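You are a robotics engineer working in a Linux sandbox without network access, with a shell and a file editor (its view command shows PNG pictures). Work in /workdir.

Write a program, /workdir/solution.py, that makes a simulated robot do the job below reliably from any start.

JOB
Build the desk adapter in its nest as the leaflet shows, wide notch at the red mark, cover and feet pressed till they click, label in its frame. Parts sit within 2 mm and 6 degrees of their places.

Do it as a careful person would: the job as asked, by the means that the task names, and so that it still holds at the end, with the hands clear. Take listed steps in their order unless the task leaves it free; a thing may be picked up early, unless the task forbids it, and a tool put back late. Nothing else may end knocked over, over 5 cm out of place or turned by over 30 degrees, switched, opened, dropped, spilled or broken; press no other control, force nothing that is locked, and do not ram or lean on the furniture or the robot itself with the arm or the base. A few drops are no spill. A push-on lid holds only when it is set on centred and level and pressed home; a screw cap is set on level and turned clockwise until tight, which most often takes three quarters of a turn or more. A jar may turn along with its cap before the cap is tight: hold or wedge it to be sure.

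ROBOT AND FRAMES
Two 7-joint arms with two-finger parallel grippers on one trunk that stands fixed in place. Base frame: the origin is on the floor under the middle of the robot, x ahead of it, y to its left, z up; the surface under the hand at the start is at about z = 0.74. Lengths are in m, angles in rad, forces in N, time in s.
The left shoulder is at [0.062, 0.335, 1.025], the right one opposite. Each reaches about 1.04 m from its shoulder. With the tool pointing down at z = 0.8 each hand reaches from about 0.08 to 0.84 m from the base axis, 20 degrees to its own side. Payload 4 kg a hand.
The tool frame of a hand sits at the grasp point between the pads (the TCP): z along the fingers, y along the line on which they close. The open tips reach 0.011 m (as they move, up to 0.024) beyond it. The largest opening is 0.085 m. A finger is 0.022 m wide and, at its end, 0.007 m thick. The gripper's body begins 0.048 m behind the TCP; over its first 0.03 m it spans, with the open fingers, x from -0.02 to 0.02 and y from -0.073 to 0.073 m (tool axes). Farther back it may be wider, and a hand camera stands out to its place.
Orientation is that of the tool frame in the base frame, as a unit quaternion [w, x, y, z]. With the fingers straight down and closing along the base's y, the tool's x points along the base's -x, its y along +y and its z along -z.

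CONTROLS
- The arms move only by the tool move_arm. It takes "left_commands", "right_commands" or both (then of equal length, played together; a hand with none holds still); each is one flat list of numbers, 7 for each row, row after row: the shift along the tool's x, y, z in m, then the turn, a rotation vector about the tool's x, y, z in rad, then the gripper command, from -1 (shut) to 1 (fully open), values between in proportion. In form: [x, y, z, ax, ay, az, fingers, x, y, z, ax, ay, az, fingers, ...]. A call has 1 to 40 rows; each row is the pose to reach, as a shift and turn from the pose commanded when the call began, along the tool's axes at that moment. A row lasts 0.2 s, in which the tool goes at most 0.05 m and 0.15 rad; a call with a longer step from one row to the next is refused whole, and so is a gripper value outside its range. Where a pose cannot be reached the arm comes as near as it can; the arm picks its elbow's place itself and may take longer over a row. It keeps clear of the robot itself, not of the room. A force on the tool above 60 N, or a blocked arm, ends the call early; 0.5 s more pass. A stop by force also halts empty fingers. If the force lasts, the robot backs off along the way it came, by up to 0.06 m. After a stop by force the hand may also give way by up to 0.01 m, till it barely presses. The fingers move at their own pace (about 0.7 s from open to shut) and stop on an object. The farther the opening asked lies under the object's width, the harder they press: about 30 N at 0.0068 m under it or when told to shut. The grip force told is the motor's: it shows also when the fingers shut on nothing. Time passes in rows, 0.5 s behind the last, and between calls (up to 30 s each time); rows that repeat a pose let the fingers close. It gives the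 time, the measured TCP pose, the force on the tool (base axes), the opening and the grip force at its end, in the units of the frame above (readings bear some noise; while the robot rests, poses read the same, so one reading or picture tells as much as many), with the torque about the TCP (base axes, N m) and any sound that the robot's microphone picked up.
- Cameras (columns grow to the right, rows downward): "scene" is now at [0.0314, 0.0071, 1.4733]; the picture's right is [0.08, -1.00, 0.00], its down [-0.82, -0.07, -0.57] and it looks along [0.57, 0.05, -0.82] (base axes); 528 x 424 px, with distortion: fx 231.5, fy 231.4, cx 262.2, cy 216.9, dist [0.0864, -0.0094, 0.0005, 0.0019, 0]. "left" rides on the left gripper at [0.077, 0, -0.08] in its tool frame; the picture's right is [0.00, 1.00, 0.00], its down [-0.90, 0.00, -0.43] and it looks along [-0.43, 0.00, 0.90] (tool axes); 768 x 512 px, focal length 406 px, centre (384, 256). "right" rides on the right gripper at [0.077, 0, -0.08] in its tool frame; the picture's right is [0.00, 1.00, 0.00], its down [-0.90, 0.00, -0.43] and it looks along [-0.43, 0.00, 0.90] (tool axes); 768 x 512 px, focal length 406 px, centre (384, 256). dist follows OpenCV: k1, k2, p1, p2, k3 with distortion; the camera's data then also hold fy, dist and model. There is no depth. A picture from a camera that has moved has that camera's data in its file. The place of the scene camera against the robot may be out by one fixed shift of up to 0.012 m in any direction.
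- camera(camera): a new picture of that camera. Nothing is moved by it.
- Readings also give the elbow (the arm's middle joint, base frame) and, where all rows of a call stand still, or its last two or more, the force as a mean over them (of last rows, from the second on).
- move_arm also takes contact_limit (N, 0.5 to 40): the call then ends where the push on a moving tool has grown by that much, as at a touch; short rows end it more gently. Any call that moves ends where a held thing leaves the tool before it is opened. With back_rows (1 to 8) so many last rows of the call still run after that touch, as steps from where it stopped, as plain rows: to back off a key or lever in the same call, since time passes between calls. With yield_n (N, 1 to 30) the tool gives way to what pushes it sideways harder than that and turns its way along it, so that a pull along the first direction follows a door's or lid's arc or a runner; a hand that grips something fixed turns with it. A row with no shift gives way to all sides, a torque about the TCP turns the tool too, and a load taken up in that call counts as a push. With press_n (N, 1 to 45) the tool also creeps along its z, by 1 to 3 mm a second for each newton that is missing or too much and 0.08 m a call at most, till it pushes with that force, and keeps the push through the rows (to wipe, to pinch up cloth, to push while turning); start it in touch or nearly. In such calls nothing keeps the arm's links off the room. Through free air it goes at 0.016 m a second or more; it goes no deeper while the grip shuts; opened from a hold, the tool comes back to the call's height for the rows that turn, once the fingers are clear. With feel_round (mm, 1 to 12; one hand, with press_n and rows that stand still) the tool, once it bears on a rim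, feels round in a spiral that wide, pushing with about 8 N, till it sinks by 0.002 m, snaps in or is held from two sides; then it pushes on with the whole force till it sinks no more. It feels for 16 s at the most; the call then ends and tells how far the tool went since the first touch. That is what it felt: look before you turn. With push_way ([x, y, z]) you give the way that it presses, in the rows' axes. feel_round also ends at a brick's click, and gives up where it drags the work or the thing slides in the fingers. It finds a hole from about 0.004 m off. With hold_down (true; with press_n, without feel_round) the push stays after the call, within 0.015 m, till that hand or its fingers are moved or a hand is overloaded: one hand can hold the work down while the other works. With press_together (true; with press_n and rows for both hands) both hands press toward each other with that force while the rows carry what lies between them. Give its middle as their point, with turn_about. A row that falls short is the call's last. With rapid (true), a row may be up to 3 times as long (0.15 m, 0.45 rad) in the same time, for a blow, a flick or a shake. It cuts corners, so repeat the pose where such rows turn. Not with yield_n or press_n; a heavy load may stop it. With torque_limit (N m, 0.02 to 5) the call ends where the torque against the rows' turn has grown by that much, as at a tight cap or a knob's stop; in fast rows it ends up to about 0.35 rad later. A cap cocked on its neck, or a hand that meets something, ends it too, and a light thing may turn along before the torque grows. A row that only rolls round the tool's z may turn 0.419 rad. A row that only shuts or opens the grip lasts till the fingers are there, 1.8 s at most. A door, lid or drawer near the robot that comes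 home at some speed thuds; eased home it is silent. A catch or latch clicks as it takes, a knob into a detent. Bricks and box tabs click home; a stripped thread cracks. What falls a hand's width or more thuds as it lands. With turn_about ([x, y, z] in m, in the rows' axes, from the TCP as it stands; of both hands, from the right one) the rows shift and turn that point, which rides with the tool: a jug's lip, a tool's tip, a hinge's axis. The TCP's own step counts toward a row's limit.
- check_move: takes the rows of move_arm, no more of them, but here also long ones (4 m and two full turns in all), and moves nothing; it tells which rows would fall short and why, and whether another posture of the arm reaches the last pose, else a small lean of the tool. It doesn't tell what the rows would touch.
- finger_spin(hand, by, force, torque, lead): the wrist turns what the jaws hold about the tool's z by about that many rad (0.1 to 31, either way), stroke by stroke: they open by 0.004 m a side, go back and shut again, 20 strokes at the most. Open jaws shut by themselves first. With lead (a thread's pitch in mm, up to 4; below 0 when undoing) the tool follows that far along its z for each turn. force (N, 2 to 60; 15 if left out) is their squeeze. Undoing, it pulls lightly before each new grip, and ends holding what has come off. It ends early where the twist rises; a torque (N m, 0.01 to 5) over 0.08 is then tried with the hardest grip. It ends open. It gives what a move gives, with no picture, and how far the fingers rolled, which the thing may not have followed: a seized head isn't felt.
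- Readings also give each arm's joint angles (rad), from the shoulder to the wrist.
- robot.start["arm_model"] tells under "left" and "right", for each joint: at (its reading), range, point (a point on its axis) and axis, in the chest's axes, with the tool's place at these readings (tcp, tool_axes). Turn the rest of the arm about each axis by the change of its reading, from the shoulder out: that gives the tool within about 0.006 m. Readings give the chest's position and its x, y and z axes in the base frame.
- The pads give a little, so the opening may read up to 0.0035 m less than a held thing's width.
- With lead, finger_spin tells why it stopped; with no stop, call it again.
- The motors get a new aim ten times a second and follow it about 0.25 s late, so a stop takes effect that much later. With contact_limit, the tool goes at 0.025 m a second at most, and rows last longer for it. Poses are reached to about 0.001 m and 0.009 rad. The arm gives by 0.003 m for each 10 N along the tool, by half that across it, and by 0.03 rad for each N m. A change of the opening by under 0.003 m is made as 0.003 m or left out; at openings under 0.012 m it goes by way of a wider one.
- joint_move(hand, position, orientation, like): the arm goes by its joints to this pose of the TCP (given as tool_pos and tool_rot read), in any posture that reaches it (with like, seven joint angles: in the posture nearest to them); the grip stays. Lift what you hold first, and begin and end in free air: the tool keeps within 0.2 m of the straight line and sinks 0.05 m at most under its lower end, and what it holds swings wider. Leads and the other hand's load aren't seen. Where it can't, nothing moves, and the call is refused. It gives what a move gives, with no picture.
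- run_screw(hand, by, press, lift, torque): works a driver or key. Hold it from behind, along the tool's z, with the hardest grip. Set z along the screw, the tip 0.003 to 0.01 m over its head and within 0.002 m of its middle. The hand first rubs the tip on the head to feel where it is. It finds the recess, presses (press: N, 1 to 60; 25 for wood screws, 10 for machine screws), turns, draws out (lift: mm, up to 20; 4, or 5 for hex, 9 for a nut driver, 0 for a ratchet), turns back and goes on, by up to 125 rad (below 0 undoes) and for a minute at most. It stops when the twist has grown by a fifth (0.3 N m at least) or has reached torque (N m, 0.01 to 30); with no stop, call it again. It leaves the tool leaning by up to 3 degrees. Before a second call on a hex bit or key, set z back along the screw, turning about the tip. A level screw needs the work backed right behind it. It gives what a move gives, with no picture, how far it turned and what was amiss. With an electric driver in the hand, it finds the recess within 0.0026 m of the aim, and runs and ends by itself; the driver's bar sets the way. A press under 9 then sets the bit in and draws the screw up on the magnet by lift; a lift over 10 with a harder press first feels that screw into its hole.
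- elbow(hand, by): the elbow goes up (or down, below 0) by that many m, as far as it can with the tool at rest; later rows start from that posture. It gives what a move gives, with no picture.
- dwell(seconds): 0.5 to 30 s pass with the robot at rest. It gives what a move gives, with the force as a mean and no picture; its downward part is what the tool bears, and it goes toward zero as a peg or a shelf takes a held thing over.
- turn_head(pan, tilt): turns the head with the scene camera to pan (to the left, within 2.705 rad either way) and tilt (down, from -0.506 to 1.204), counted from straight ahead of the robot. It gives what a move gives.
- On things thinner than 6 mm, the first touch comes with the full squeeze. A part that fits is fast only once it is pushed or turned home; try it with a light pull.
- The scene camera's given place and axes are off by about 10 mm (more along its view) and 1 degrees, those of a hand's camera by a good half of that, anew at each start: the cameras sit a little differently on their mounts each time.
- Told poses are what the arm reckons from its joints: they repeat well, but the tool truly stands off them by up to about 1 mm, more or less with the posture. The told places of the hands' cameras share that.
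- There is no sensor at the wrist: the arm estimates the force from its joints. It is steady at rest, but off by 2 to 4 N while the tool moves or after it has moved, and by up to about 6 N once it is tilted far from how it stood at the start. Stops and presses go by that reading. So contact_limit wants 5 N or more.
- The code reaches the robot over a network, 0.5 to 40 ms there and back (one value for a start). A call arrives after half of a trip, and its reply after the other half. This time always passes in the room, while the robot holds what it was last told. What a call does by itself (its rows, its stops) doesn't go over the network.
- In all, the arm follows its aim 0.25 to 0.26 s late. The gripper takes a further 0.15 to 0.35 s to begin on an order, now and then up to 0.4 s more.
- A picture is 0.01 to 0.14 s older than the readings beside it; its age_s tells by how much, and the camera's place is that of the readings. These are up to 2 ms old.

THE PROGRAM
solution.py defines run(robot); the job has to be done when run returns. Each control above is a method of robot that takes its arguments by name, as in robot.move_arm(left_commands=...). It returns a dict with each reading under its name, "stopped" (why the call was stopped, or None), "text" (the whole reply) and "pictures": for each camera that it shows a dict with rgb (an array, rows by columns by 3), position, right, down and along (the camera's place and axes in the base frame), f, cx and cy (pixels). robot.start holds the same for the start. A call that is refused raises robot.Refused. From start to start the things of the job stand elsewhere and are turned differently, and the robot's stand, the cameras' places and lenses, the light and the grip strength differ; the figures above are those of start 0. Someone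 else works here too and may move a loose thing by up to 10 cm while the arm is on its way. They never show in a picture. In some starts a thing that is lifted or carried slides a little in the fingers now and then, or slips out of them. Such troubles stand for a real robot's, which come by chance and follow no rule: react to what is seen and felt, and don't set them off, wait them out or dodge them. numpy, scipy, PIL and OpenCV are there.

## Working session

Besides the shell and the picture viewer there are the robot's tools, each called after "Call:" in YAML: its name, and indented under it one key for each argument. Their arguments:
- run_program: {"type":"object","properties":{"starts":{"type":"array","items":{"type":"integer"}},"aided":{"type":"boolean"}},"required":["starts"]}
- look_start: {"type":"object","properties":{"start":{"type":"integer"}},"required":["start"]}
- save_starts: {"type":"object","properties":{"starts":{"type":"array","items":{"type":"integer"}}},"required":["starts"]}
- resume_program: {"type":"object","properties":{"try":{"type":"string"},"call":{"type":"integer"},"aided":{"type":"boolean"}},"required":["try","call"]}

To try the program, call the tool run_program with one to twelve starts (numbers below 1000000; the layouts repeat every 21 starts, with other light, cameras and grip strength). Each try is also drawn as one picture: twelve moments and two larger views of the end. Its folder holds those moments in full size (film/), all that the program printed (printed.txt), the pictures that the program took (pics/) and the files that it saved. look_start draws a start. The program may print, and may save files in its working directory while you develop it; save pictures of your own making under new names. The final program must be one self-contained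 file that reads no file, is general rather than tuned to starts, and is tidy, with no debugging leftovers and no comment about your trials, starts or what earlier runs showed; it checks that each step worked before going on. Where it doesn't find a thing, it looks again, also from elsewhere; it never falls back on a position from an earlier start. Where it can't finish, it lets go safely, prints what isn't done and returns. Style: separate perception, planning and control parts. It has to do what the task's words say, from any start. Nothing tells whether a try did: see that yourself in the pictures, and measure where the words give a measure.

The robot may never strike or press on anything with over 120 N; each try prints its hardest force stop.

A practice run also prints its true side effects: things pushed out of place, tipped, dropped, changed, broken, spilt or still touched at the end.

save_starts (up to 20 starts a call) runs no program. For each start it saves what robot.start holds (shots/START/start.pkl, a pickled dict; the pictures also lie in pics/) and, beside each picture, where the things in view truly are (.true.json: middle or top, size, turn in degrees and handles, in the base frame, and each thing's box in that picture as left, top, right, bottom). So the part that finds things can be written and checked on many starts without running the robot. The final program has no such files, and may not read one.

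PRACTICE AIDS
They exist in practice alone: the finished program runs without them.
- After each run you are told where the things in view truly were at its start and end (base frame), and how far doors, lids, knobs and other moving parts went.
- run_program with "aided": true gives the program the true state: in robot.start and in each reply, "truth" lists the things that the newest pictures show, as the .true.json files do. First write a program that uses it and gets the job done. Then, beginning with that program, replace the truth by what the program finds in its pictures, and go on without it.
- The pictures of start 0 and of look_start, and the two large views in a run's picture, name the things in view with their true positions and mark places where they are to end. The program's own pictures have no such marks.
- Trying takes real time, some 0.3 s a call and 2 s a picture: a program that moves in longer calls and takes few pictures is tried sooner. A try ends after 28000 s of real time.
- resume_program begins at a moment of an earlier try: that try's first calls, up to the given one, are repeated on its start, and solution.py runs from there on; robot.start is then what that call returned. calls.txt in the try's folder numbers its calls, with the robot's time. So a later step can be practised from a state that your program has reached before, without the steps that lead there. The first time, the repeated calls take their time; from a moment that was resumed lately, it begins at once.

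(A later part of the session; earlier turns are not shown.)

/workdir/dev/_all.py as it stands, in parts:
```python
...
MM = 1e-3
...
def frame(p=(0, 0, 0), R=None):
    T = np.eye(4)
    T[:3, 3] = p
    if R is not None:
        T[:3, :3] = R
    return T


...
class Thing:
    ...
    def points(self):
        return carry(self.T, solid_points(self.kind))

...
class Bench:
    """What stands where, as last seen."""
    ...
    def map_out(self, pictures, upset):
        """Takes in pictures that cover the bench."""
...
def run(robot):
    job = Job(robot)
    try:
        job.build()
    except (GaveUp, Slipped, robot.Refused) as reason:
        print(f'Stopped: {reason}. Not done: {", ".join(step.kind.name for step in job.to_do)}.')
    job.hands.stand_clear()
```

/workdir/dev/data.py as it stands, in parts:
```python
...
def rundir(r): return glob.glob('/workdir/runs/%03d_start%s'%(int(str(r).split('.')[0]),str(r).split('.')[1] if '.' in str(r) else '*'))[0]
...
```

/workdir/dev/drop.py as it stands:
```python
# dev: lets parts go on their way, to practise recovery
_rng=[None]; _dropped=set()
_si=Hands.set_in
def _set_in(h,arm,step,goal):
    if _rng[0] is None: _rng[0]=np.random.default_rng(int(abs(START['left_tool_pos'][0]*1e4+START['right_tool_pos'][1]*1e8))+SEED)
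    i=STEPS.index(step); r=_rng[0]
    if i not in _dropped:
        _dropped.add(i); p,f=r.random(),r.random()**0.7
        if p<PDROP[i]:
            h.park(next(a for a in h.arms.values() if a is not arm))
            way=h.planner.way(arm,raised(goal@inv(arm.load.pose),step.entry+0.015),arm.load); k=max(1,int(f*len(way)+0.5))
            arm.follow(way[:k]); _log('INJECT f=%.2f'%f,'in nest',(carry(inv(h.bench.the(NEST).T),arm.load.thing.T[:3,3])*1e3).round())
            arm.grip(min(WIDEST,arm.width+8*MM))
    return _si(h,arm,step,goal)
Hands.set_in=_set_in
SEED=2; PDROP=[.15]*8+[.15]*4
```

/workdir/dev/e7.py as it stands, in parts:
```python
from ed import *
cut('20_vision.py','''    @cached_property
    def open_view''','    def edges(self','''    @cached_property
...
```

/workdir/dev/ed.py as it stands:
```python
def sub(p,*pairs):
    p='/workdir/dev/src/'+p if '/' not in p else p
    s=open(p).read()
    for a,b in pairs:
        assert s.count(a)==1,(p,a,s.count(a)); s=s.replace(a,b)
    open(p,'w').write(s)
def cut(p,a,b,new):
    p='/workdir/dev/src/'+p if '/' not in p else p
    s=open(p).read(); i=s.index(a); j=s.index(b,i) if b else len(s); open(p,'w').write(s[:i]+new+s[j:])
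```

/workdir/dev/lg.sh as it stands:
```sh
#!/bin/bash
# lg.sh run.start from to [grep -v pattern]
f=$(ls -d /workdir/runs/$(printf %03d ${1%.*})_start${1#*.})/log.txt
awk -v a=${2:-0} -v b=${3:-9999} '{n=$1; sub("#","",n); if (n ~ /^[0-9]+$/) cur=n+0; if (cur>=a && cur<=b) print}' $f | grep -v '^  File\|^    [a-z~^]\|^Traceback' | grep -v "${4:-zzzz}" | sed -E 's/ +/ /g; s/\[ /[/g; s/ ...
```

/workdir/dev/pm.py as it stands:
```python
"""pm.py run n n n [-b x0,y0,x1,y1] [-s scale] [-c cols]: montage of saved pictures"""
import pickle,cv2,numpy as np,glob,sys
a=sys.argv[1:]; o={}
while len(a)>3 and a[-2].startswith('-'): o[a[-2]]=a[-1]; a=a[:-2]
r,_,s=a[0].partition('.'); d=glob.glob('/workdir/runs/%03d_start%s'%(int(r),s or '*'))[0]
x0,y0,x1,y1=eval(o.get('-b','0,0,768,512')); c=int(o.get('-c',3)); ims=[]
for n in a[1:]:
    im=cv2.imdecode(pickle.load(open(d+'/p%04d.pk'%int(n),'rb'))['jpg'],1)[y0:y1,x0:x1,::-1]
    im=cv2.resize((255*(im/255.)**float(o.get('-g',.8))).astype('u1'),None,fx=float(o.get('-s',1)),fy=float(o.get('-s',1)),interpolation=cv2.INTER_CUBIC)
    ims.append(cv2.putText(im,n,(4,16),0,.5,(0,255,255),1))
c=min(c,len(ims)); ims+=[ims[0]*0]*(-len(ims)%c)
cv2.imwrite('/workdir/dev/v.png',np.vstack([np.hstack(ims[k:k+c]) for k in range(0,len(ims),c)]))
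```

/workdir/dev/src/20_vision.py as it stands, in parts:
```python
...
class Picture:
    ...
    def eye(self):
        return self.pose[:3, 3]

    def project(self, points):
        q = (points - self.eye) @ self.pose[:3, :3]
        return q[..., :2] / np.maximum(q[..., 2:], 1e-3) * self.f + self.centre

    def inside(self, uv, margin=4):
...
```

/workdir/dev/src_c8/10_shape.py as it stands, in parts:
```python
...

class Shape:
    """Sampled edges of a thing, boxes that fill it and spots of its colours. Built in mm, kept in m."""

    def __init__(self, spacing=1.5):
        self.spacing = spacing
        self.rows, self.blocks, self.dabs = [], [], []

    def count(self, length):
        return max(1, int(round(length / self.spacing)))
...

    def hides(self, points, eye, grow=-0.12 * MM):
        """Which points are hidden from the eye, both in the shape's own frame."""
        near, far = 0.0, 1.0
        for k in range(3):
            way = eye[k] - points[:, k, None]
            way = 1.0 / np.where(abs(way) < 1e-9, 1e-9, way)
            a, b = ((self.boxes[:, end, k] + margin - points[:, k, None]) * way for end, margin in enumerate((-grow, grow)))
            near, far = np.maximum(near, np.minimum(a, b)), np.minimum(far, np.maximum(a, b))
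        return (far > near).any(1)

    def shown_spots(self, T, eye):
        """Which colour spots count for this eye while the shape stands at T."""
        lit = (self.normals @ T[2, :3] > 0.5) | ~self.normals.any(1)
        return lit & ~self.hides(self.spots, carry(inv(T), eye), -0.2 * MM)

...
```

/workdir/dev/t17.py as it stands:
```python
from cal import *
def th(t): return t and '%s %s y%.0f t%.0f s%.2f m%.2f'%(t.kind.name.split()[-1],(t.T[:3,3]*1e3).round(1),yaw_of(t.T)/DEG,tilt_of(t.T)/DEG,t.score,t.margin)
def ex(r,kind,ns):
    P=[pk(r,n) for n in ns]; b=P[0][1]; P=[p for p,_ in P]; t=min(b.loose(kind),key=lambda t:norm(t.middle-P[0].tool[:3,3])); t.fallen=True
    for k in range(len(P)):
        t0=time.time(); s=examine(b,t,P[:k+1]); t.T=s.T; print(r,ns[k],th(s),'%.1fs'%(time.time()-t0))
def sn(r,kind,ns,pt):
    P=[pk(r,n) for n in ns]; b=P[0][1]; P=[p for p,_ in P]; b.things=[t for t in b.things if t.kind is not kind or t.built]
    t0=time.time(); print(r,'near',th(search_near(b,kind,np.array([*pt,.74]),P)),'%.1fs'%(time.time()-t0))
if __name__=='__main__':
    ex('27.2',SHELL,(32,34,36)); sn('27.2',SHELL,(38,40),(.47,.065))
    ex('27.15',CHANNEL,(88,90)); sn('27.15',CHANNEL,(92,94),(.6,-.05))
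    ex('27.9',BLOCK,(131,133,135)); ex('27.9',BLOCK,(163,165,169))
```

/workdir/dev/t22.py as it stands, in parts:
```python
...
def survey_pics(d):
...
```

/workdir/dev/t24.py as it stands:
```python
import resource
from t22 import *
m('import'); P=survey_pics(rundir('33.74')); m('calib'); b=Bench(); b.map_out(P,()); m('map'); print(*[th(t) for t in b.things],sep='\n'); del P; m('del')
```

```bash
cd /workdir/dev; cat > e8.py <<'EOF'
from ed import *
cut('10_shape.py','    def hides(self','    def shown_spots','''    def hides(self, points, eye, grow=-0.12 * MM):
        """Which points are hidden from the eye, both in the shape's own frame."""
        hidden = crosses(points, eye, self.bounds[None], grow)
        if hidden.any() and len(self.boxes) > 1:
            hidden[hidden] = crosses(points[hidden], eye, self.boxes, grow)
        return hidden

''')
sub('10_shape.py',('''class Shape:''','''def crosses(points, eye, boxes, grow):
    """Which of the lines from the points to the eye cross a box, once the boxes have grown by so much."""
    ways = (eye - points).T[..., None]
    ways = 1.0 / np.where(abs(ways) < 1e-9, 1e-9, ways)
    a, b = ((boxes[:, end].T[:, None] + margin - points.T[..., None]) * ways for end, margin in enumerate((-grow, grow)))
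    return (np.minimum(np.maximum(a, b).min(0), 1) > np.maximum(np.minimum(a, b).max(0), 0)).any(1)


class Shape:'''))
sub('20_vision.py',('''        q = (points - self.eye) @ self.pose[:3, :3]
        return q[..., :2] / np.maximum(q[..., 2:], 1e-3) * self.f + self.centre
''','''        right, down, along = self.pose[:3, :3].T @ points.reshape(-1, 3).T - (self.eye @ self.pose[:3, :3])[:, None]
        scale = self.f / np.maximum(along, 1e-3)
        return np.stack([right * scale + self.centre[0], down * scale + self.centre[1]], -1).reshape(*points.shape[:-1], 2)
'''))
EOF
python e8.py; OMP_NUM_THREADS=1 python t24.py | grep -E 'peak|feeder|inlet';  python - <<'EOF'
import cProfile,pstats,sys
sys.argv=['x']
from t22 import *
P=survey_pics(rundir('33.74')); b=Bench(); cProfile.run('b.map_out(P,())','/tmp/pr'); pstats.Stats('/tmp/pr').sort_stats('tottime').print_stats(6)
EOF
```

```text
import peak 85 MB now 86 0.4s
calib peak 182 MB now 182 1.0s
map peak 267 MB now 268 24.0s
feeder [553.1 416.6 739.1] y-74 t0 s0.86 m0.30
inlet [724.8  45.5 740. ] y-75 t0 s0.87 m0.21
del peak 267 MB now 238 24.0s
Sat Dec 26 18:23:19 2026    /tmp/pr

         13148351 function calls in 26.603 seconds

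   Ordered by: internal time
   List reduced from 315 to 6 due to restriction <6>

   ncalls  tottime  percall  cumtime  percall filename:lineno(function)
   809990    6.291    0.000    6.291    0.000 {method 'reduce' of 'numpy.ufunc' objects}
   415548    2.153    0.000    2.153    0.000 /workdir/dev/_all.py:122(<genexpr>)
    45662    2.016    0.000    2.016    0.000 {remap}
   138516    1.714    0.000    8.941    0.000 /workdir/dev/_all.py:118(crosses)
    64137    1.328    0.000    1.823    0.000 /workdir/dev/_all.py:603(project)
     4316    0.979    0.000    2.222    0.001 /workdir/dev/_all.py:739(settle)
```

```bash
cd /workdir/dev; cat > e9.py <<'EOF'
from ed import *
cut('10_shape.py','''    ways = (eye - points)''','''

class Shape''','''    near, far = 0.0, 1.0
    for k in range(3):
        way = eye[k] - points[:, k, None]
        way = 1.0 / np.where(abs(way) < 1e-9, 1e-9, way)
        a, b = ((boxes[:, end, k] + margin - points[:, k, None]) * way for end, margin in enumerate((-grow, grow)))
        near, far = np.maximum(near, np.minimum(a, b)), np.minimum(far, np.maximum(a, b))
    return (far > near).any(1)
''')
EOF
python e9.py; OMP_NUM_THREADS=1 python t24.py | grep -E 'peak|feeder|inlet'; python t17.py; cat > /tmp/mem.sh <<'EOF'
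while true; do echo "$(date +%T) $(free -m | awk '/Mem/{print $3,$7}') $(ps -eo rss --sort=-rss | sed -n 2,13p | awk '{printf "%d ",$1/1024}')"; sleep 20; done > /tmp/mem.log
EOF
python build.py tail.py hooks.py drop.py m1.py; nohup bash /tmp/mem.sh >/dev/null 2>&1 & disown; rm -rf /workdir/runs/034_*
```

```text
import peak 85 MB now 86 0.3s
calib peak 182 MB now 182 1.0s
map peak 267 MB now 267 20.7s
feeder [553.1 416.6 739.1] y-74 t0 s0.86 m0.30
inlet [724.8  45.5 740. ] y-75 t0 s0.87 m0.21
del peak 267 MB now 238 20.7s
27.2 32 shell [473.1  67.7 741.9] y130 t0 s0.65 m0.04 0.2s
27.2 34 shell [474.8  67.5 745.9] y129 t6 s0.84 m0.11 2.0s
27.2 36 shell [474.7  67.7 745.9] y129 t6 s0.85 m0.11 0.4s
27.2 near shell [474.6  67.3 745.9] y129 t6 s0.82 m1.00 2.6s
27.15 88 channel [604.  -47.3 740.4] y51 t0 s0.59 m1.00 0.1s
27.15 90 channel [599.6 -55.2 752.3] y51 t28 s0.69 m1.00 1.4s
27.15 near channel [599.3 -55.5 751.4] y50 t29 s0.84 m1.00 4.6s
27.9 131 block [473.6 -46.1 746.1] y135 t90 s0.60 m0.15 1.6s
27.9 133 block [473.3 -46.6 745.8] y134 t90 s0.61 m0.12 3.1s
27.9 135 block [473.6 -46.9 745.7] y135 t90 s0.67 m0.17 3.9s
27.9 163 block [473.4 -47.  746.1] y135 t90 s0.76 m0.14 1.4s
27.9 165 block [473.3 -46.9 745.9] y135 t90 s0.75 m0.13 1.6s
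27.9 169 block [474.2 -44.8 745.7] y135 t90 s0.71 m0.30 1.6s
2556 lines
```

Call:
run_program:
  starts: [82,96,81,92,98,93]

```text
start 82: the program ran to its end; ended at 996 s after 603 calls; force stops 0; side effects: none; picture: runs/035_start82/film.png
truly, at the start (base frame, m): lower shell middle [0.743, -0.14, 0.749], turned 170.0 degrees; shield channel middle [0.726, -0.297, 0.752], turned -149.0 degrees; finished circuit board middle [0.472, -0.152, 0.75], turned 86.0 degrees; grey inlet middle [0.778, -0.02, 0.752], turned 4.0 degrees; orange output block middle [0.611, -0.25, 0.752], turned 2.0 degrees; blue thermal pad middle [0.736, 0.132, 0.759], turned -100.0 degrees; copper shield can middle [0.464, -0.04, 0.752], turned -70.0 degrees; rating label middle [0.584, 0.325, 0.816], turned -81.0 degrees; desk adapter cover middle [0.47, 0.131, 0.75], turned 138.0 degrees; rubber foot middle [0.573, 0.183, 0.746], turned -173.0 degrees; rubber foot middle [0.86, 0.3, 0.746], turned -154.0 degrees; rubber foot middle [0.659, 0.191, 0.746], turned -2.0 degrees; rubber foot middle [0.456, 0.253, 0.746], turned 98.0 degrees; label feeder middle [0.639, 0.334, 0.777], turned -81.0 degrees; mains inlet middle [0.582, 0.458, 0.758], turned -90.0 degrees; small parts holder middle [0.744, 0.176, 0.749], turned -100.0 degrees
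truly, at the end (base frame, m): lower shell middle [0.661, 0.034, 0.761], turned -90.0 degrees; grey inlet middle [0.714, 0.034, 0.767], turned -90.0 degrees; rating label middle [0.662, 0.035, 0.791], turned -89.0 degrees; desk adapter cover middle [0.661, 0.034, 0.78], turned -90.0 degrees; rubber foot middle [0.612, 0.054, 0.793], turned 96.0 degrees; rubber foot middle [0.71, 0.053, 0.793], turned 112.0 degrees; rubber foot middle [0.71, 0.015, 0.793], turned 88.0 degrees; rubber foot middle [0.612, 0.016, 0.793], turned 7.0 degrees; mains inlet middle [0.582, 0.458, 0.758], turned -90.0 degrees; green capacitor middle [0.582, 0.503, 0.76], turned -90.0 degrees; blue film capacitor middle [0.582, 0.548, 0.757], turned -90.0 degrees; brown capacitor middle [0.646, 0.471, 0.764], turned -90.0 degrees; label feeder middle [0.639, 0.334, 0.777], turned -81.0 degrees; green capacitor middle [0.646, 0.551, 0.76], turned -90.0 degrees; pink parts holder middle [0.65, 0.503, 0.745], turned -90.0 degrees; yellow transformer middle [0.712, 0.465, 0.762], turned -90.0 degrees
real 1356 todo 0 slips 3 aside 4 about 4 surveys 1

start 96: the program ran to its end; ended at 2096 s after 1030 calls; force stops 0; side effects: none; picture: runs/035_start96/film.png
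truly, at the start (base frame, m): lower shell middle [0.373, -0.097, 0.749], turned 169.0 degrees; shield channel middle [0.623, -0.113, 0.752], turned 92.0 degrees; finished circuit board middle [0.676, -0.011, 0.75], turned -144.0 degrees; grey inlet middle [0.484, 0.024, 0.752], turned 99.0 degrees; orange output block middle [0.763, -0.026, 0.752], turned -66.0 degrees; blue thermal pad middle [0.709, 0.279, 0.759], turned -57.0 degrees; copper shield can middle [0.468, -0.045, 0.752], turned -137.0 degrees; rating label middle [0.47, 0.388, 0.816], turned -90.0 degrees; desk adapter cover middle [0.505, 0.236, 0.75], turned 89.0 degrees; rubber foot middle [0.59, 0.28, 0.746], turned -83.0 degrees; rubber foot middle [0.43, 0.403, 0.746], turned -138.0 degrees; rubber foot middle [0.445, 0.175, 0.746], turned -133.0 degrees; rubber foot middle [0.73, 0.066, 0.746], turned 165.0 degrees; label feeder middle [0.525, 0.388, 0.777], turned -90.0 degrees; small parts holder middle [0.684, 0.317, 0.749], turned -57.0 degrees; mains inlet middle [0.532, 0.558, 0.758], turned -90.0 degrees
truly, at the end (base frame, m): lower shell middle [0.61, 0.135, 0.761], turned -90.0 degrees; rating label middle [0.392, 0.059, 0.74], turned -123.0 degrees; desk adapter cover middle [0.61, 0.135, 0.78], turned -90.0 degrees; rubber foot middle [0.43, 0.403, 0.746], turned -138.0 degrees; label feeder middle [0.525, 0.388, 0.777], turned -90.0 degrees; mains inlet middle [0.532, 0.558, 0.758], turned -90.0 degrees; brown capacitor middle [0.596, 0.571, 0.764], turned -90.0 degrees; pink parts holder middle [0.6, 0.603, 0.745], turned -90.0 degrees; yellow transformer middle [0.662, 0.565, 0.762], turned -90.0 degrees; heat sink middle [0.662, 0.645, 0.762], turned -90.0 degrees;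 small parts holder middle [0.684, 0.316, 0.749], turned -58.0 degrees
real 2840 todo 2 Stopped: the rubber foot could not be set in. Not done: rubber foot, label. slips 4 aside 0 about 5 surveys 11

start 81: the program ran to its end; ended at 832 s after 477 calls; force stops 0; side effects: none; picture: runs/035_start81/film.png
truly, at the start (base frame, m): lower shell middle [0.706, -0.058, 0.749], turned -36.0 degrees; shield channel middle [0.525, -0.211, 0.752], turned -153.0 degrees; finished circuit board middle [0.682, -0.21, 0.75], turned -100.0 degrees; grey inlet middle [0.48, 0.045, 0.752], turned -28.0 degrees; orange output block middle [0.691, -0.281, 0.752], turned 115.0 degrees; blue thermal pad middle [0.742, 0.193, 0.759], turned -94.0 degrees; copper shield can middle [0.79, 0.103, 0.752], turned -175.0 degrees; rating label middle [0.501, 0.372, 0.816], turned -92.0 degrees; desk adapter cover middle [0.538, 0.226, 0.75], turned -122.0 degrees; rubber foot middle [0.494, 0.143, 0.746], turned -61.0 degrees; rubber foot middle [0.783, 0.346, 0.746], turned -63.0 degrees; rubber foot middle [0.673, 0.152, 0.746], turned -137.0 degrees; rubber foot middle [0.688, 0.355, 0.746], turned -77.0 degrees; label feeder middle [0.556, 0.37, 0.777], turned -92.0 degrees; mains inlet middle [0.582, 0.508, 0.758], turned -90.0 degrees; brown capacitor middle [0.646, 0.521, 0.764], turned -90.0 degrees
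truly, at the end (base frame, m): lower shell middle [0.661, 0.085, 0.761], turned -90.0 degrees; rating label middle [0.662, 0.085, 0.791], turned -91.0 degrees; desk adapter cover middle [0.661, 0.085, 0.78], turned -90.0 degrees; rubber foot middle [0.71, 0.066, 0.793], turned -104.0 degrees; rubber foot middle [0.71, 0.104, 0.793], turned -59.0 degrees; rubber foot middle [0.612, 0.066, 0.793], turned 102.0 degrees; rubber foot middle [0.612, 0.104, 0.793], turned -171.0 degrees; label feeder middle [0.556, 0.37, 0.777], turned -92.0 degrees; mains inlet middle [0.582, 0.508, 0.758], turned -90.0 degrees; brown capacitor middle [0.646, 0.521, 0.764], turned -90.0 degrees; pink parts holder middle [0.65, 0.553, 0.745], turned -90.0 degrees; green capacitor middle [0.646, 0.601, 0.76], turned -90.0 degrees; yellow transformer middle [0.712, 0.515, 0.762], turned -90.0 degrees; heat sink middle [0.712, 0.595, 0.762], turned -90.0 degrees
real 1236 todo 0 slips 3 aside 0 about 3 surveys 1

start 92: the program ran to its end; ended at 630 s after 402 calls; force stops 0; side effects: none; picture: runs/035_start92/film.png
truly, at the start (base frame, m): lower shell middle [0.49, 0.012, 0.749], turned 92.0 degrees; shield channel middle [0.722, -0.005, 0.752], turned -66.0 degrees; finished circuit board middle [0.513, -0.166, 0.75], turned 162.0 degrees; grey inlet middle [0.606, 0.027, 0.752], turned -2.0 degrees; orange output block middle [0.627, -0.12, 0.752], turned 59.0 degrees; blue thermal pad middle [0.675, 0.254, 0.759], turned -83.0 degrees; copper shield can middle [0.789, -0.119, 0.752], turned 130.0 degrees; rating label middle [0.491, 0.365, 0.816], turned -85.0 degrees; desk adapter cover middle [0.401, 0.147, 0.75], turned 14.0 degrees; rubber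 foot middle [0.328, 0.365, 0.746], turned 4.0 degrees; rubber foot middle [0.548, 0.238, 0.746], turned 148.0 degrees; rubber foot middle [0.745, 0.129, 0.746], turned 130.0 degrees; rubber foot middle [0.737, 0.173, 0.746], turned 104.0 degrees; label feeder middle [0.546, 0.369, 0.777], turned -85.0 degrees; small parts holder middle [0.67, 0.299, 0.749], turned -83.0 degrees; mains inlet middle [0.532, 0.558, 0.758], turned -90.0 degrees
truly, at the end (base frame, m): lower shell middle [0.611, 0.134, 0.761], turned -90.0 degrees; grey inlet middle [0.664, 0.134, 0.767], turned -90.0 degrees; rating label middle [0.611, 0.135, 0.791], turned -90.0 degrees; desk adapter cover middle [0.611, 0.134, 0.78], turned -90.0 degrees; rubber foot middle [0.66, 0.153, 0.793], turned 24.0 degrees; rubber foot middle [0.562, 0.153, 0.793], turned 54.0 degrees; rubber foot middle [0.562, 0.115, 0.793], turned 147.0 degrees; rubber foot middle [0.66, 0.115, 0.793], turned -79.0 degrees; label feeder middle [0.545, 0.369, 0.777], turned -85.0 degrees; brown capacitor middle [0.596, 0.571, 0.764], turned -90.0 degrees; pink parts holder middle [0.6, 0.603, 0.745], turned -90.0 degrees; yellow transformer middle [0.662, 0.565, 0.762], turned -90.0 degrees; small parts holder middle [0.67, 0.299, 0.749], turned -83.0 degrees
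real 955 todo 0 slips 1 aside 0 about 1 surveys 1

start 98: the program ran to its end; ended at 754 s after 457 calls; force stops 0; side effects: none; picture: runs/035_start98/film.png
truly, at the start (base frame, m): lower shell middle [0.58, -0.017, 0.749], turned -92.0 degrees; shield channel middle [0.854, -0.103, 0.752], turned -166.0 degrees; finished circuit board middle [0.407, -0.065, 0.75], turned -111.0 degrees; grey inlet middle [0.44, 0.117, 0.752], turned -174.0 degrees; orange output block middle [0.459, 0.061, 0.752], turned 1.0 degrees; blue thermal pad middle [0.682, 0.228, 0.759], turned -113.0 degrees; copper shield can middle [0.502, -0.106, 0.752], turned 101.0 degrees; rating label middle [0.498, 0.422, 0.816], turned -76.0 degrees; desk adapter cover middle [0.513, 0.267, 0.75], turned -86.0 degrees; rubber foot middle [0.372, 0.149, 0.746], turned 177.0 degrees; rubber foot middle [0.48, 0.097, 0.746], turned -52.0 degrees; rubber foot middle [0.453, 0.371, 0.746], turned 64.0 degrees; rubber foot middle [0.604, 0.263, 0.746], turned -138.0 degrees; label feeder middle [0.551, 0.436, 0.777], turned -76.0 degrees; mains inlet middle [0.532, 0.558, 0.758], turned -90.0 degrees; small parts holder middle [0.7, 0.269, 0.749], turned -113.0 degrees
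truly, at the end (base frame, m): lower shell middle [0.611, 0.135, 0.761], turned -90.0 degrees; grey inlet middle [0.664, 0.135, 0.767], turned -90.0 degrees; rating label middle [0.611, 0.135, 0.791], turned -93.0 degrees; desk adapter cover middle [0.611, 0.135, 0.78], turned -90.0 degrees; rubber foot middle [0.562, 0.154, 0.793], turned 84.0 degrees; rubber foot middle [0.562, 0.116, 0.793], turned -146.0 degrees; rubber foot middle [0.66, 0.154, 0.793], turned -61.0 degrees; rubber foot middle [0.66, 0.116, 0.793], turned 128.0 degrees; label feeder middle [0.551, 0.436, 0.777], turned -76.0 degrees; mains inlet middle [0.532, 0.558, 0.758], turned -90.0 degrees; brown capacitor middle [0.596, 0.571, 0.764], turned -90.0 degrees; pink parts holder middle [0.6, 0.603, 0.745], turned -90.0 degrees; yellow transformer middle [0.662, 0.565, 0.762], turned -90.0 degrees; heat sink middle [0.662, 0.645, 0.762], turned -90.0 degrees; small parts holder middle [0.7, 0.269, 0.749], turned -113.0 degrees
real 1124 todo 0 slips 3 aside 1 about 4 surveys 1

start 93: the program ran to its end; ended at 561 s after 369 calls; force stops 0; side effects: none; picture: runs/035_start93/film.png
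truly, at the start (base frame, m): lower shell middle [0.526, -0.037, 0.749], turned -177.0 degrees; shield channel middle [0.716, -0.245, 0.752], turned -31.0 degrees; finished circuit board middle [0.723, -0.036, 0.75], turned -98.0 degrees; grey inlet middle [0.461, -0.146, 0.752], turned 168.0 degrees; orange output block middle [0.586, -0.103, 0.752], turned 23.0 degrees; blue thermal pad middle [0.722, 0.181, 0.759], turned -96.0 degrees; copper shield can middle [0.432, -0.007, 0.752], turned 106.0 degrees; rating label middle [0.517, 0.335, 0.816], turned -84.0 degrees; desk adapter cover middle [0.596, 0.199, 0.75], turned -64.0 degrees; rubber foot middle [0.405, 0.237, 0.746], turned 113.0 degrees; rubber foot middle [0.508, 0.06, 0.746], turned 52.0 degrees; rubber foot middle [0.68, 0.383, 0.746], turned -105.0 degrees; label feeder middle [0.571, 0.341, 0.777], turned -84.0 degrees; small parts holder middle [0.727, 0.226, 0.749], turned -96.0 degrees; mains inlet middle [0.532, 0.508, 0.758], turned -90.0 degrees; brown capacitor middle [0.596, 0.521, 0.764], turned -90.0 degrees
truly, at the end (base frame, m): lower shell middle [0.611, 0.085, 0.761], turned -90.0 degrees; grey inlet middle [0.664, 0.084, 0.767], turned -90.0 degrees; rating label middle [0.612, 0.085, 0.791], turned -90.0 degrees; desk adapter cover middle [0.611, 0.085, 0.78], turned -90.0 degrees; rubber foot middle [0.66, 0.066, 0.793], turned 139.0 degrees; rubber foot middle [0.562, 0.066, 0.793], turned -170.0 degrees; rubber foot middle [0.66, 0.104, 0.793], turned 53.0 degrees; rubber foot middle [0.562, 0.104, 0.793], turned 34.0 degrees; mains inlet middle [0.532, 0.508, 0.758], turned -90.0 degrees; green capacitor middle [0.532, 0.553, 0.76], turned -90.0 degrees; label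 feeder middle [0.571, 0.341, 0.777], turned -84.0 degrees; brown capacitor middle [0.596, 0.521, 0.764], turned -90.0 degrees; pink parts holder middle [0.6, 0.553, 0.745], turned -90.0 degrees; yellow transformer middle [0.662, 0.515, 0.762], turned -90.0 degrees; heat sink middle [0.662, 0.595, 0.762], turned -90.0 degrees
real 840 todo 0 slips 2 aside 0 about 2 surveys 1
```

```bash
cd /workdir/dev; awk 'NR%12==1' /tmp/mem.log | head -5; grep -n "STEP" /workdir/runs/035_start96/log.txt | tail -4; n=$(grep "STEP 8" /workdir/runs/035_start96/log.txt | awk '{print $1}'); W=170 ./lg.sh 35.96 $n 640 | grep -v -E 'TANGLED|miss|inspect|held|click' | head -70
```

```text
18:24:21 332 3652 17 14 4 3 3 3 3 3 3 2 1 1 
18:28:22 1753 2230 274 272 270 270 268 268 20 17 15 15 15 15 
18:32:22 1758 2226 281 275 273 272 270 269 20 17 15 15 15 15 
18:36:22 1752 2231 277 275 272 271 270 260 19 17 15 15 15 15 
18:40:22 1527 2456 277 273 272 271 260 20 17 15 15 15 15 15 
179: 367   674 === STEP 8 rubber foot
198: 396   716 === STEP 9 rubber foot
284: 603  1168 === STEP 10 rubber foot
373: 826  1640 === STEP 11 rubber foot
 367 674 === STEP 8 rubber foot
 369 677 close True foot [589.7 279.5 739.8] y5 t0 s0.9 m0.10
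 369 677 plan ('left', 'final', 'lean -0/-0 roll -0 head -0 open 16')
 374 688 probe True F [2.2 -0.6 0.8] end [1.0 -0.4 -0.8]
 377 690 pick True w 12.9 foot [588.0 279.3 754.7] y8 t0 s0.9 m0.10
 382 698 probe True F [-0.9 0.3 4.8] end [0.4 -0.3 3.1]
 385 700 SLID m0.6 [-0.6 0.3 -2.8 -0. 0.1 -0.] marks 76
 #392 {'contact_limit': 6}  touch
 392 711 probe False F [-1.2 -1.8 2.] end [-0.1 0.4 5.9]
 #393 {'press_n': 35} heard: snap
 394 715 PRESS True
 396 716 === STEP 9 rubber foot
 398 722 close True foot [428.3 400.7 739.7] y-3 t0 s0.9 m0.12
 398 722 plan ('left', 'final', 'lean 15/15 roll -0 head -46 open 16')
 401 728 pick False w 29.0 foot [428.3 400.7 739.7] y-3 t0 s0.9 m0.12
 405 737 close True foot [428.9 402.9 740.0] y1 t0 s0.8 m0.14
 405 737 plan ('left', 'final', 'lean 15/15 roll 0 head -46 open 16')
 407 740 pick False w 29.0 foot [428.9 402.9 740.0] y1 t0 s0.8 m0.14
 412 749 close True foot [427.8 402.6 739.7] y-0 t0 s0.9 m0.15
 412 749 plan ('left', 'final', 'lean 15/15 roll -0 head -46 open 16')
 414 754 pick False w 29.7 foot [427.8 402.6 739.7] y-0 t0 s0.9 m0.15
 419 763 close True foot [427.7 402.6 739.6] y0 t0 s0.9 m0.13
 419 763 plan ('left', 'final', 'lean 15/15 roll -0 head -46 open 16')
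 421 769 pick False w 29.0 foot [427.7 402.6 739.6] y0 t0 s0.9 m0.13
 426 778 close True foot [427.9 402.6 740.] y1 t0 s0.8 m0.12
 426 778 plan ('left', 'final', 'lean 15/15 roll -0 head -46 open 16')
 428 783 pick False w 29.0 foot [427.9 402.6 740.] y1 t0 s0.8 m0.12
 433 792 close True foot [427.6 402.4 739.8] y-1 t0 s0.8 m0.16
 433 792 plan ('left', 'final', 'lean 15/15 roll -0 head -46 open 16')
 435 798 pick False w 29.0 foot [427.6 402.4 739.8] y-1 t0 s0.8 m0.16
 440 807 close True foot [427.6 402.4 739.6] y0 t0 s0.8 m0.13
 440 807 plan ('left', 'final', 'lean 15/15 roll -0 head -46 open 16')
 442 812 pick False w 29.0 foot [427.6 402.4 739.6] y0 t0 s0.8 m0.13
 455 831 survey nest [608.2 135.9 738.4] y-91 t0 s0.9 m0.21; feeder [527.7 388.0 738.] y-90 t0 s0.8 m0.35; foot [432.2 404.1 740.] y-2 t0 s0.8 m0.07; foot [728.2 67.4 739
 460 852 close True foot [428.3 402.7 739.8] y-5 t0 s0.8 m0.12
 460 852 plan ('left', 'final', 'lean 15/15 roll -0 head -46 open 16')
 462 857 pick False w 29.7 foot [428.3 402.7 739.8] y-5 t0 s0.8 m0.12
 467 866 close True foot [428.5 403.0 739.9] y-6 t0 s0.8 m0.12
 467 866 plan ('left', 'final', 'lean 15/15 roll -0 head -46 open 16')
 469 872 pick False w 29.0 foot [428.5 403.0 739.9] y-6 t0 s0.8 m0.12
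 474 881 close True foot [428.3 402.8 739.8] y-6 t0 s0.8 m0.12
 474 881 plan ('left', 'final', 'lean 15/15 roll -0 head -46 open 16')
 476 887 pick False w 29.0 foot [428.3 402.8 739.8] y-6 t0 s0.8 m0.12
 481 896 close True foot [428.1 402.4 739.6] y-7 t0 s0.9 m0.12
 481 896 plan ('left', 'final', 'lean 15/15 roll -0 head -46 open 16')
 483 902 pick False w 28.7 foot [428.1 402.4 739.6] y-7 t0 s0.9 m0.12
 488 911 close True foot [427.9 402.6 739.5] y-9 t0 s0.8 m0.14
 488 911 plan ('left', 'final', 'lean 15/15 roll -0 head -46 open 16')
 490 917 pick False w 28.4 foot [427.9 402.6 739.5] y-9 t0 s0.8 m0.14
 495 926 close True foot [427.9 402.6 739.5] y-12 t0 s0.9 m0.13
 495 926 plan ('left', 'final', 'lean 15/15 roll -0 head -46 open 16')
 497 932 pick False w 28.7 foot [427.9 402.6 739.5] y-12 t0 s0.9 m0.13
 502 941 close True foot [428.0 402.6 739.4] y-10 t0 s0.9 m0.14
 502 941 plan ('left', 'final', 'lean 15/15 roll -0 head -46 open 16')
 504 947 pick False w 29.0 foot [428.0 402.6 739.4] y-10 t0 s0.9 m0.14
 509 956 close True foot [427.8 402.6 739.3] y-12 t0 s0.9 m0.13
 509 956 plan ('left', 'final', 'lean 15/15 roll -0 head -46 open 16')
 511 962 pick False w 28.7 foot [427.8 402.6 739.3] y-12 t0 s0.9 m0.13
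 522 977 survey nest [608.2 135.9 738.4] y-91 t0 s0.9 m0.21; feeder [528.6 387.8 737.5] y-91 t0 s0.6 m0.35; foot [427.8 402.6 739.3] y-12 t0 s0.9 m0.13; foot [442.2 176.0
 527 1003 close True foot [439.5 398.1 741.9] y167 t106 s0.7 m0.09
 527 1003 plan ('RAKE', 'left', array([0.43, 0.41, 0.7]), array([0.35, 0.44, 0.7]))
 #530 {'contact_limit': 7}  touch
 530 1026 probe False F [0.9 -1. 1.3] end [3.1 -0.2 1.2]
 535 1034 ABOUT foot [442.2 176.0 739.9] y-1 t0 s0.8 m0.08; foot [728.8 66.3 739.9] y1 t0 s0.8 m0.06; foot [428.2 402.7 739.9] y2 t0 s0.8 m0.11
 539 1047 close True foot [445.8 174.1 739.7] y-2 t0 s0.8 m0.11
 539 1047 plan ('left', 'final', 'lean -0/-0 roll -0 head -1 open 16')
 544 1058 probe True F [-0.2 -0.8 0.4] end [-1.8 1.0 1.0]
 547 1061 SLIP foot [444.6 175.1 753.7] y0 t1 s0.8 m0.11
 550 1064 ABOUT foot [728.8 66.3 739.9] y1 t0 s0.8 m0.06; foot [428.2 402.7 739.9] y2 t0 s0.8 m0.11; foot [448.3 212.6 752.0] y13 t180 s0.9 m0.08
 554 1072 close True foot [449.9 212.6 752.0] y-25 t180 s0.8 m0.11
```

```bash
cd /workdir/dev; python pm.py 35.96 401 462 497 504 511 524 -s 0.55 -c 3
```

```text
Traceback (most recent call last):
  File "/workdir/dev/pm.py", line 8, in <module>
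    im=cv2.imdecode(pickle.load(open(d+'/p%04d.pk'%int(n),'rb'))['jpg'],1)[y0:y1,x0:x1,::-1]
                                ~~~~^^^^^^^^^^^^^^^^^^^^^^^^^^^
FileNotFoundError: [Errno 2] No such file or directory: '/workdir/runs/035_start96/p0524.pk'
```

View /workdir/dev/v.png

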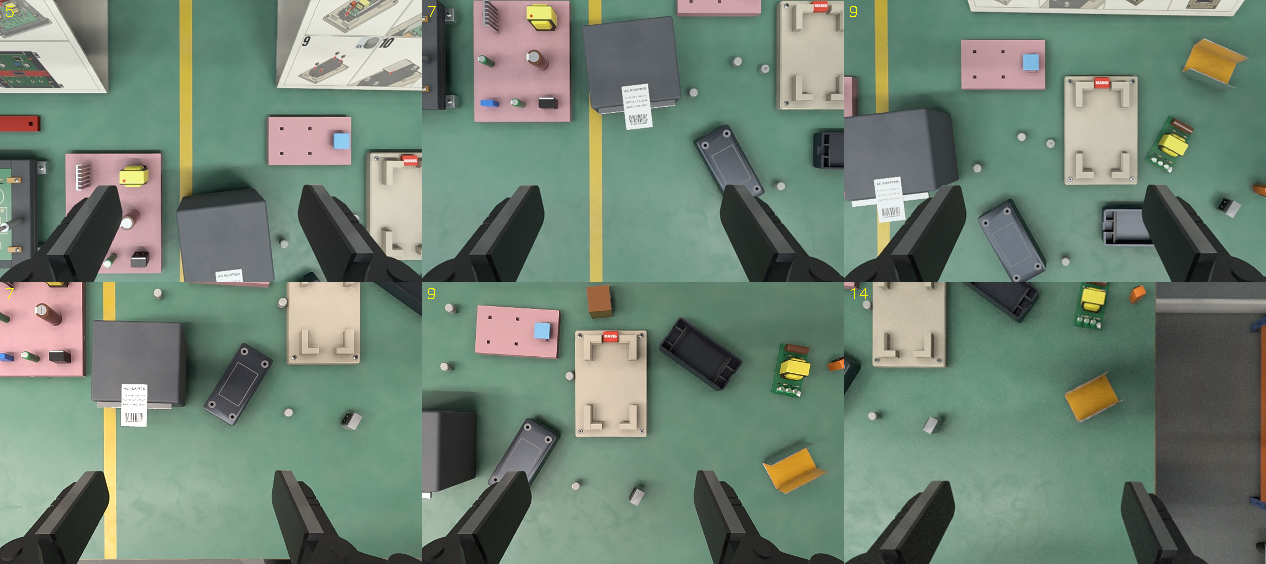

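```bash
cd /workdir/dev; sed -i "s|^for n in a\[1:\]:|import os\nfor n in a[1:]:\n    n=str(min((int(os.path.basename(f)[1:5]) for f in glob.glob(d+'/p????.pk')),key=lambda k:abs(k-int(n)-0.1)))|" pm.py; python pm.py 35.96 401 462 497 504 511 524 -s 0.55 -c 3
```

```text
(no output)
```

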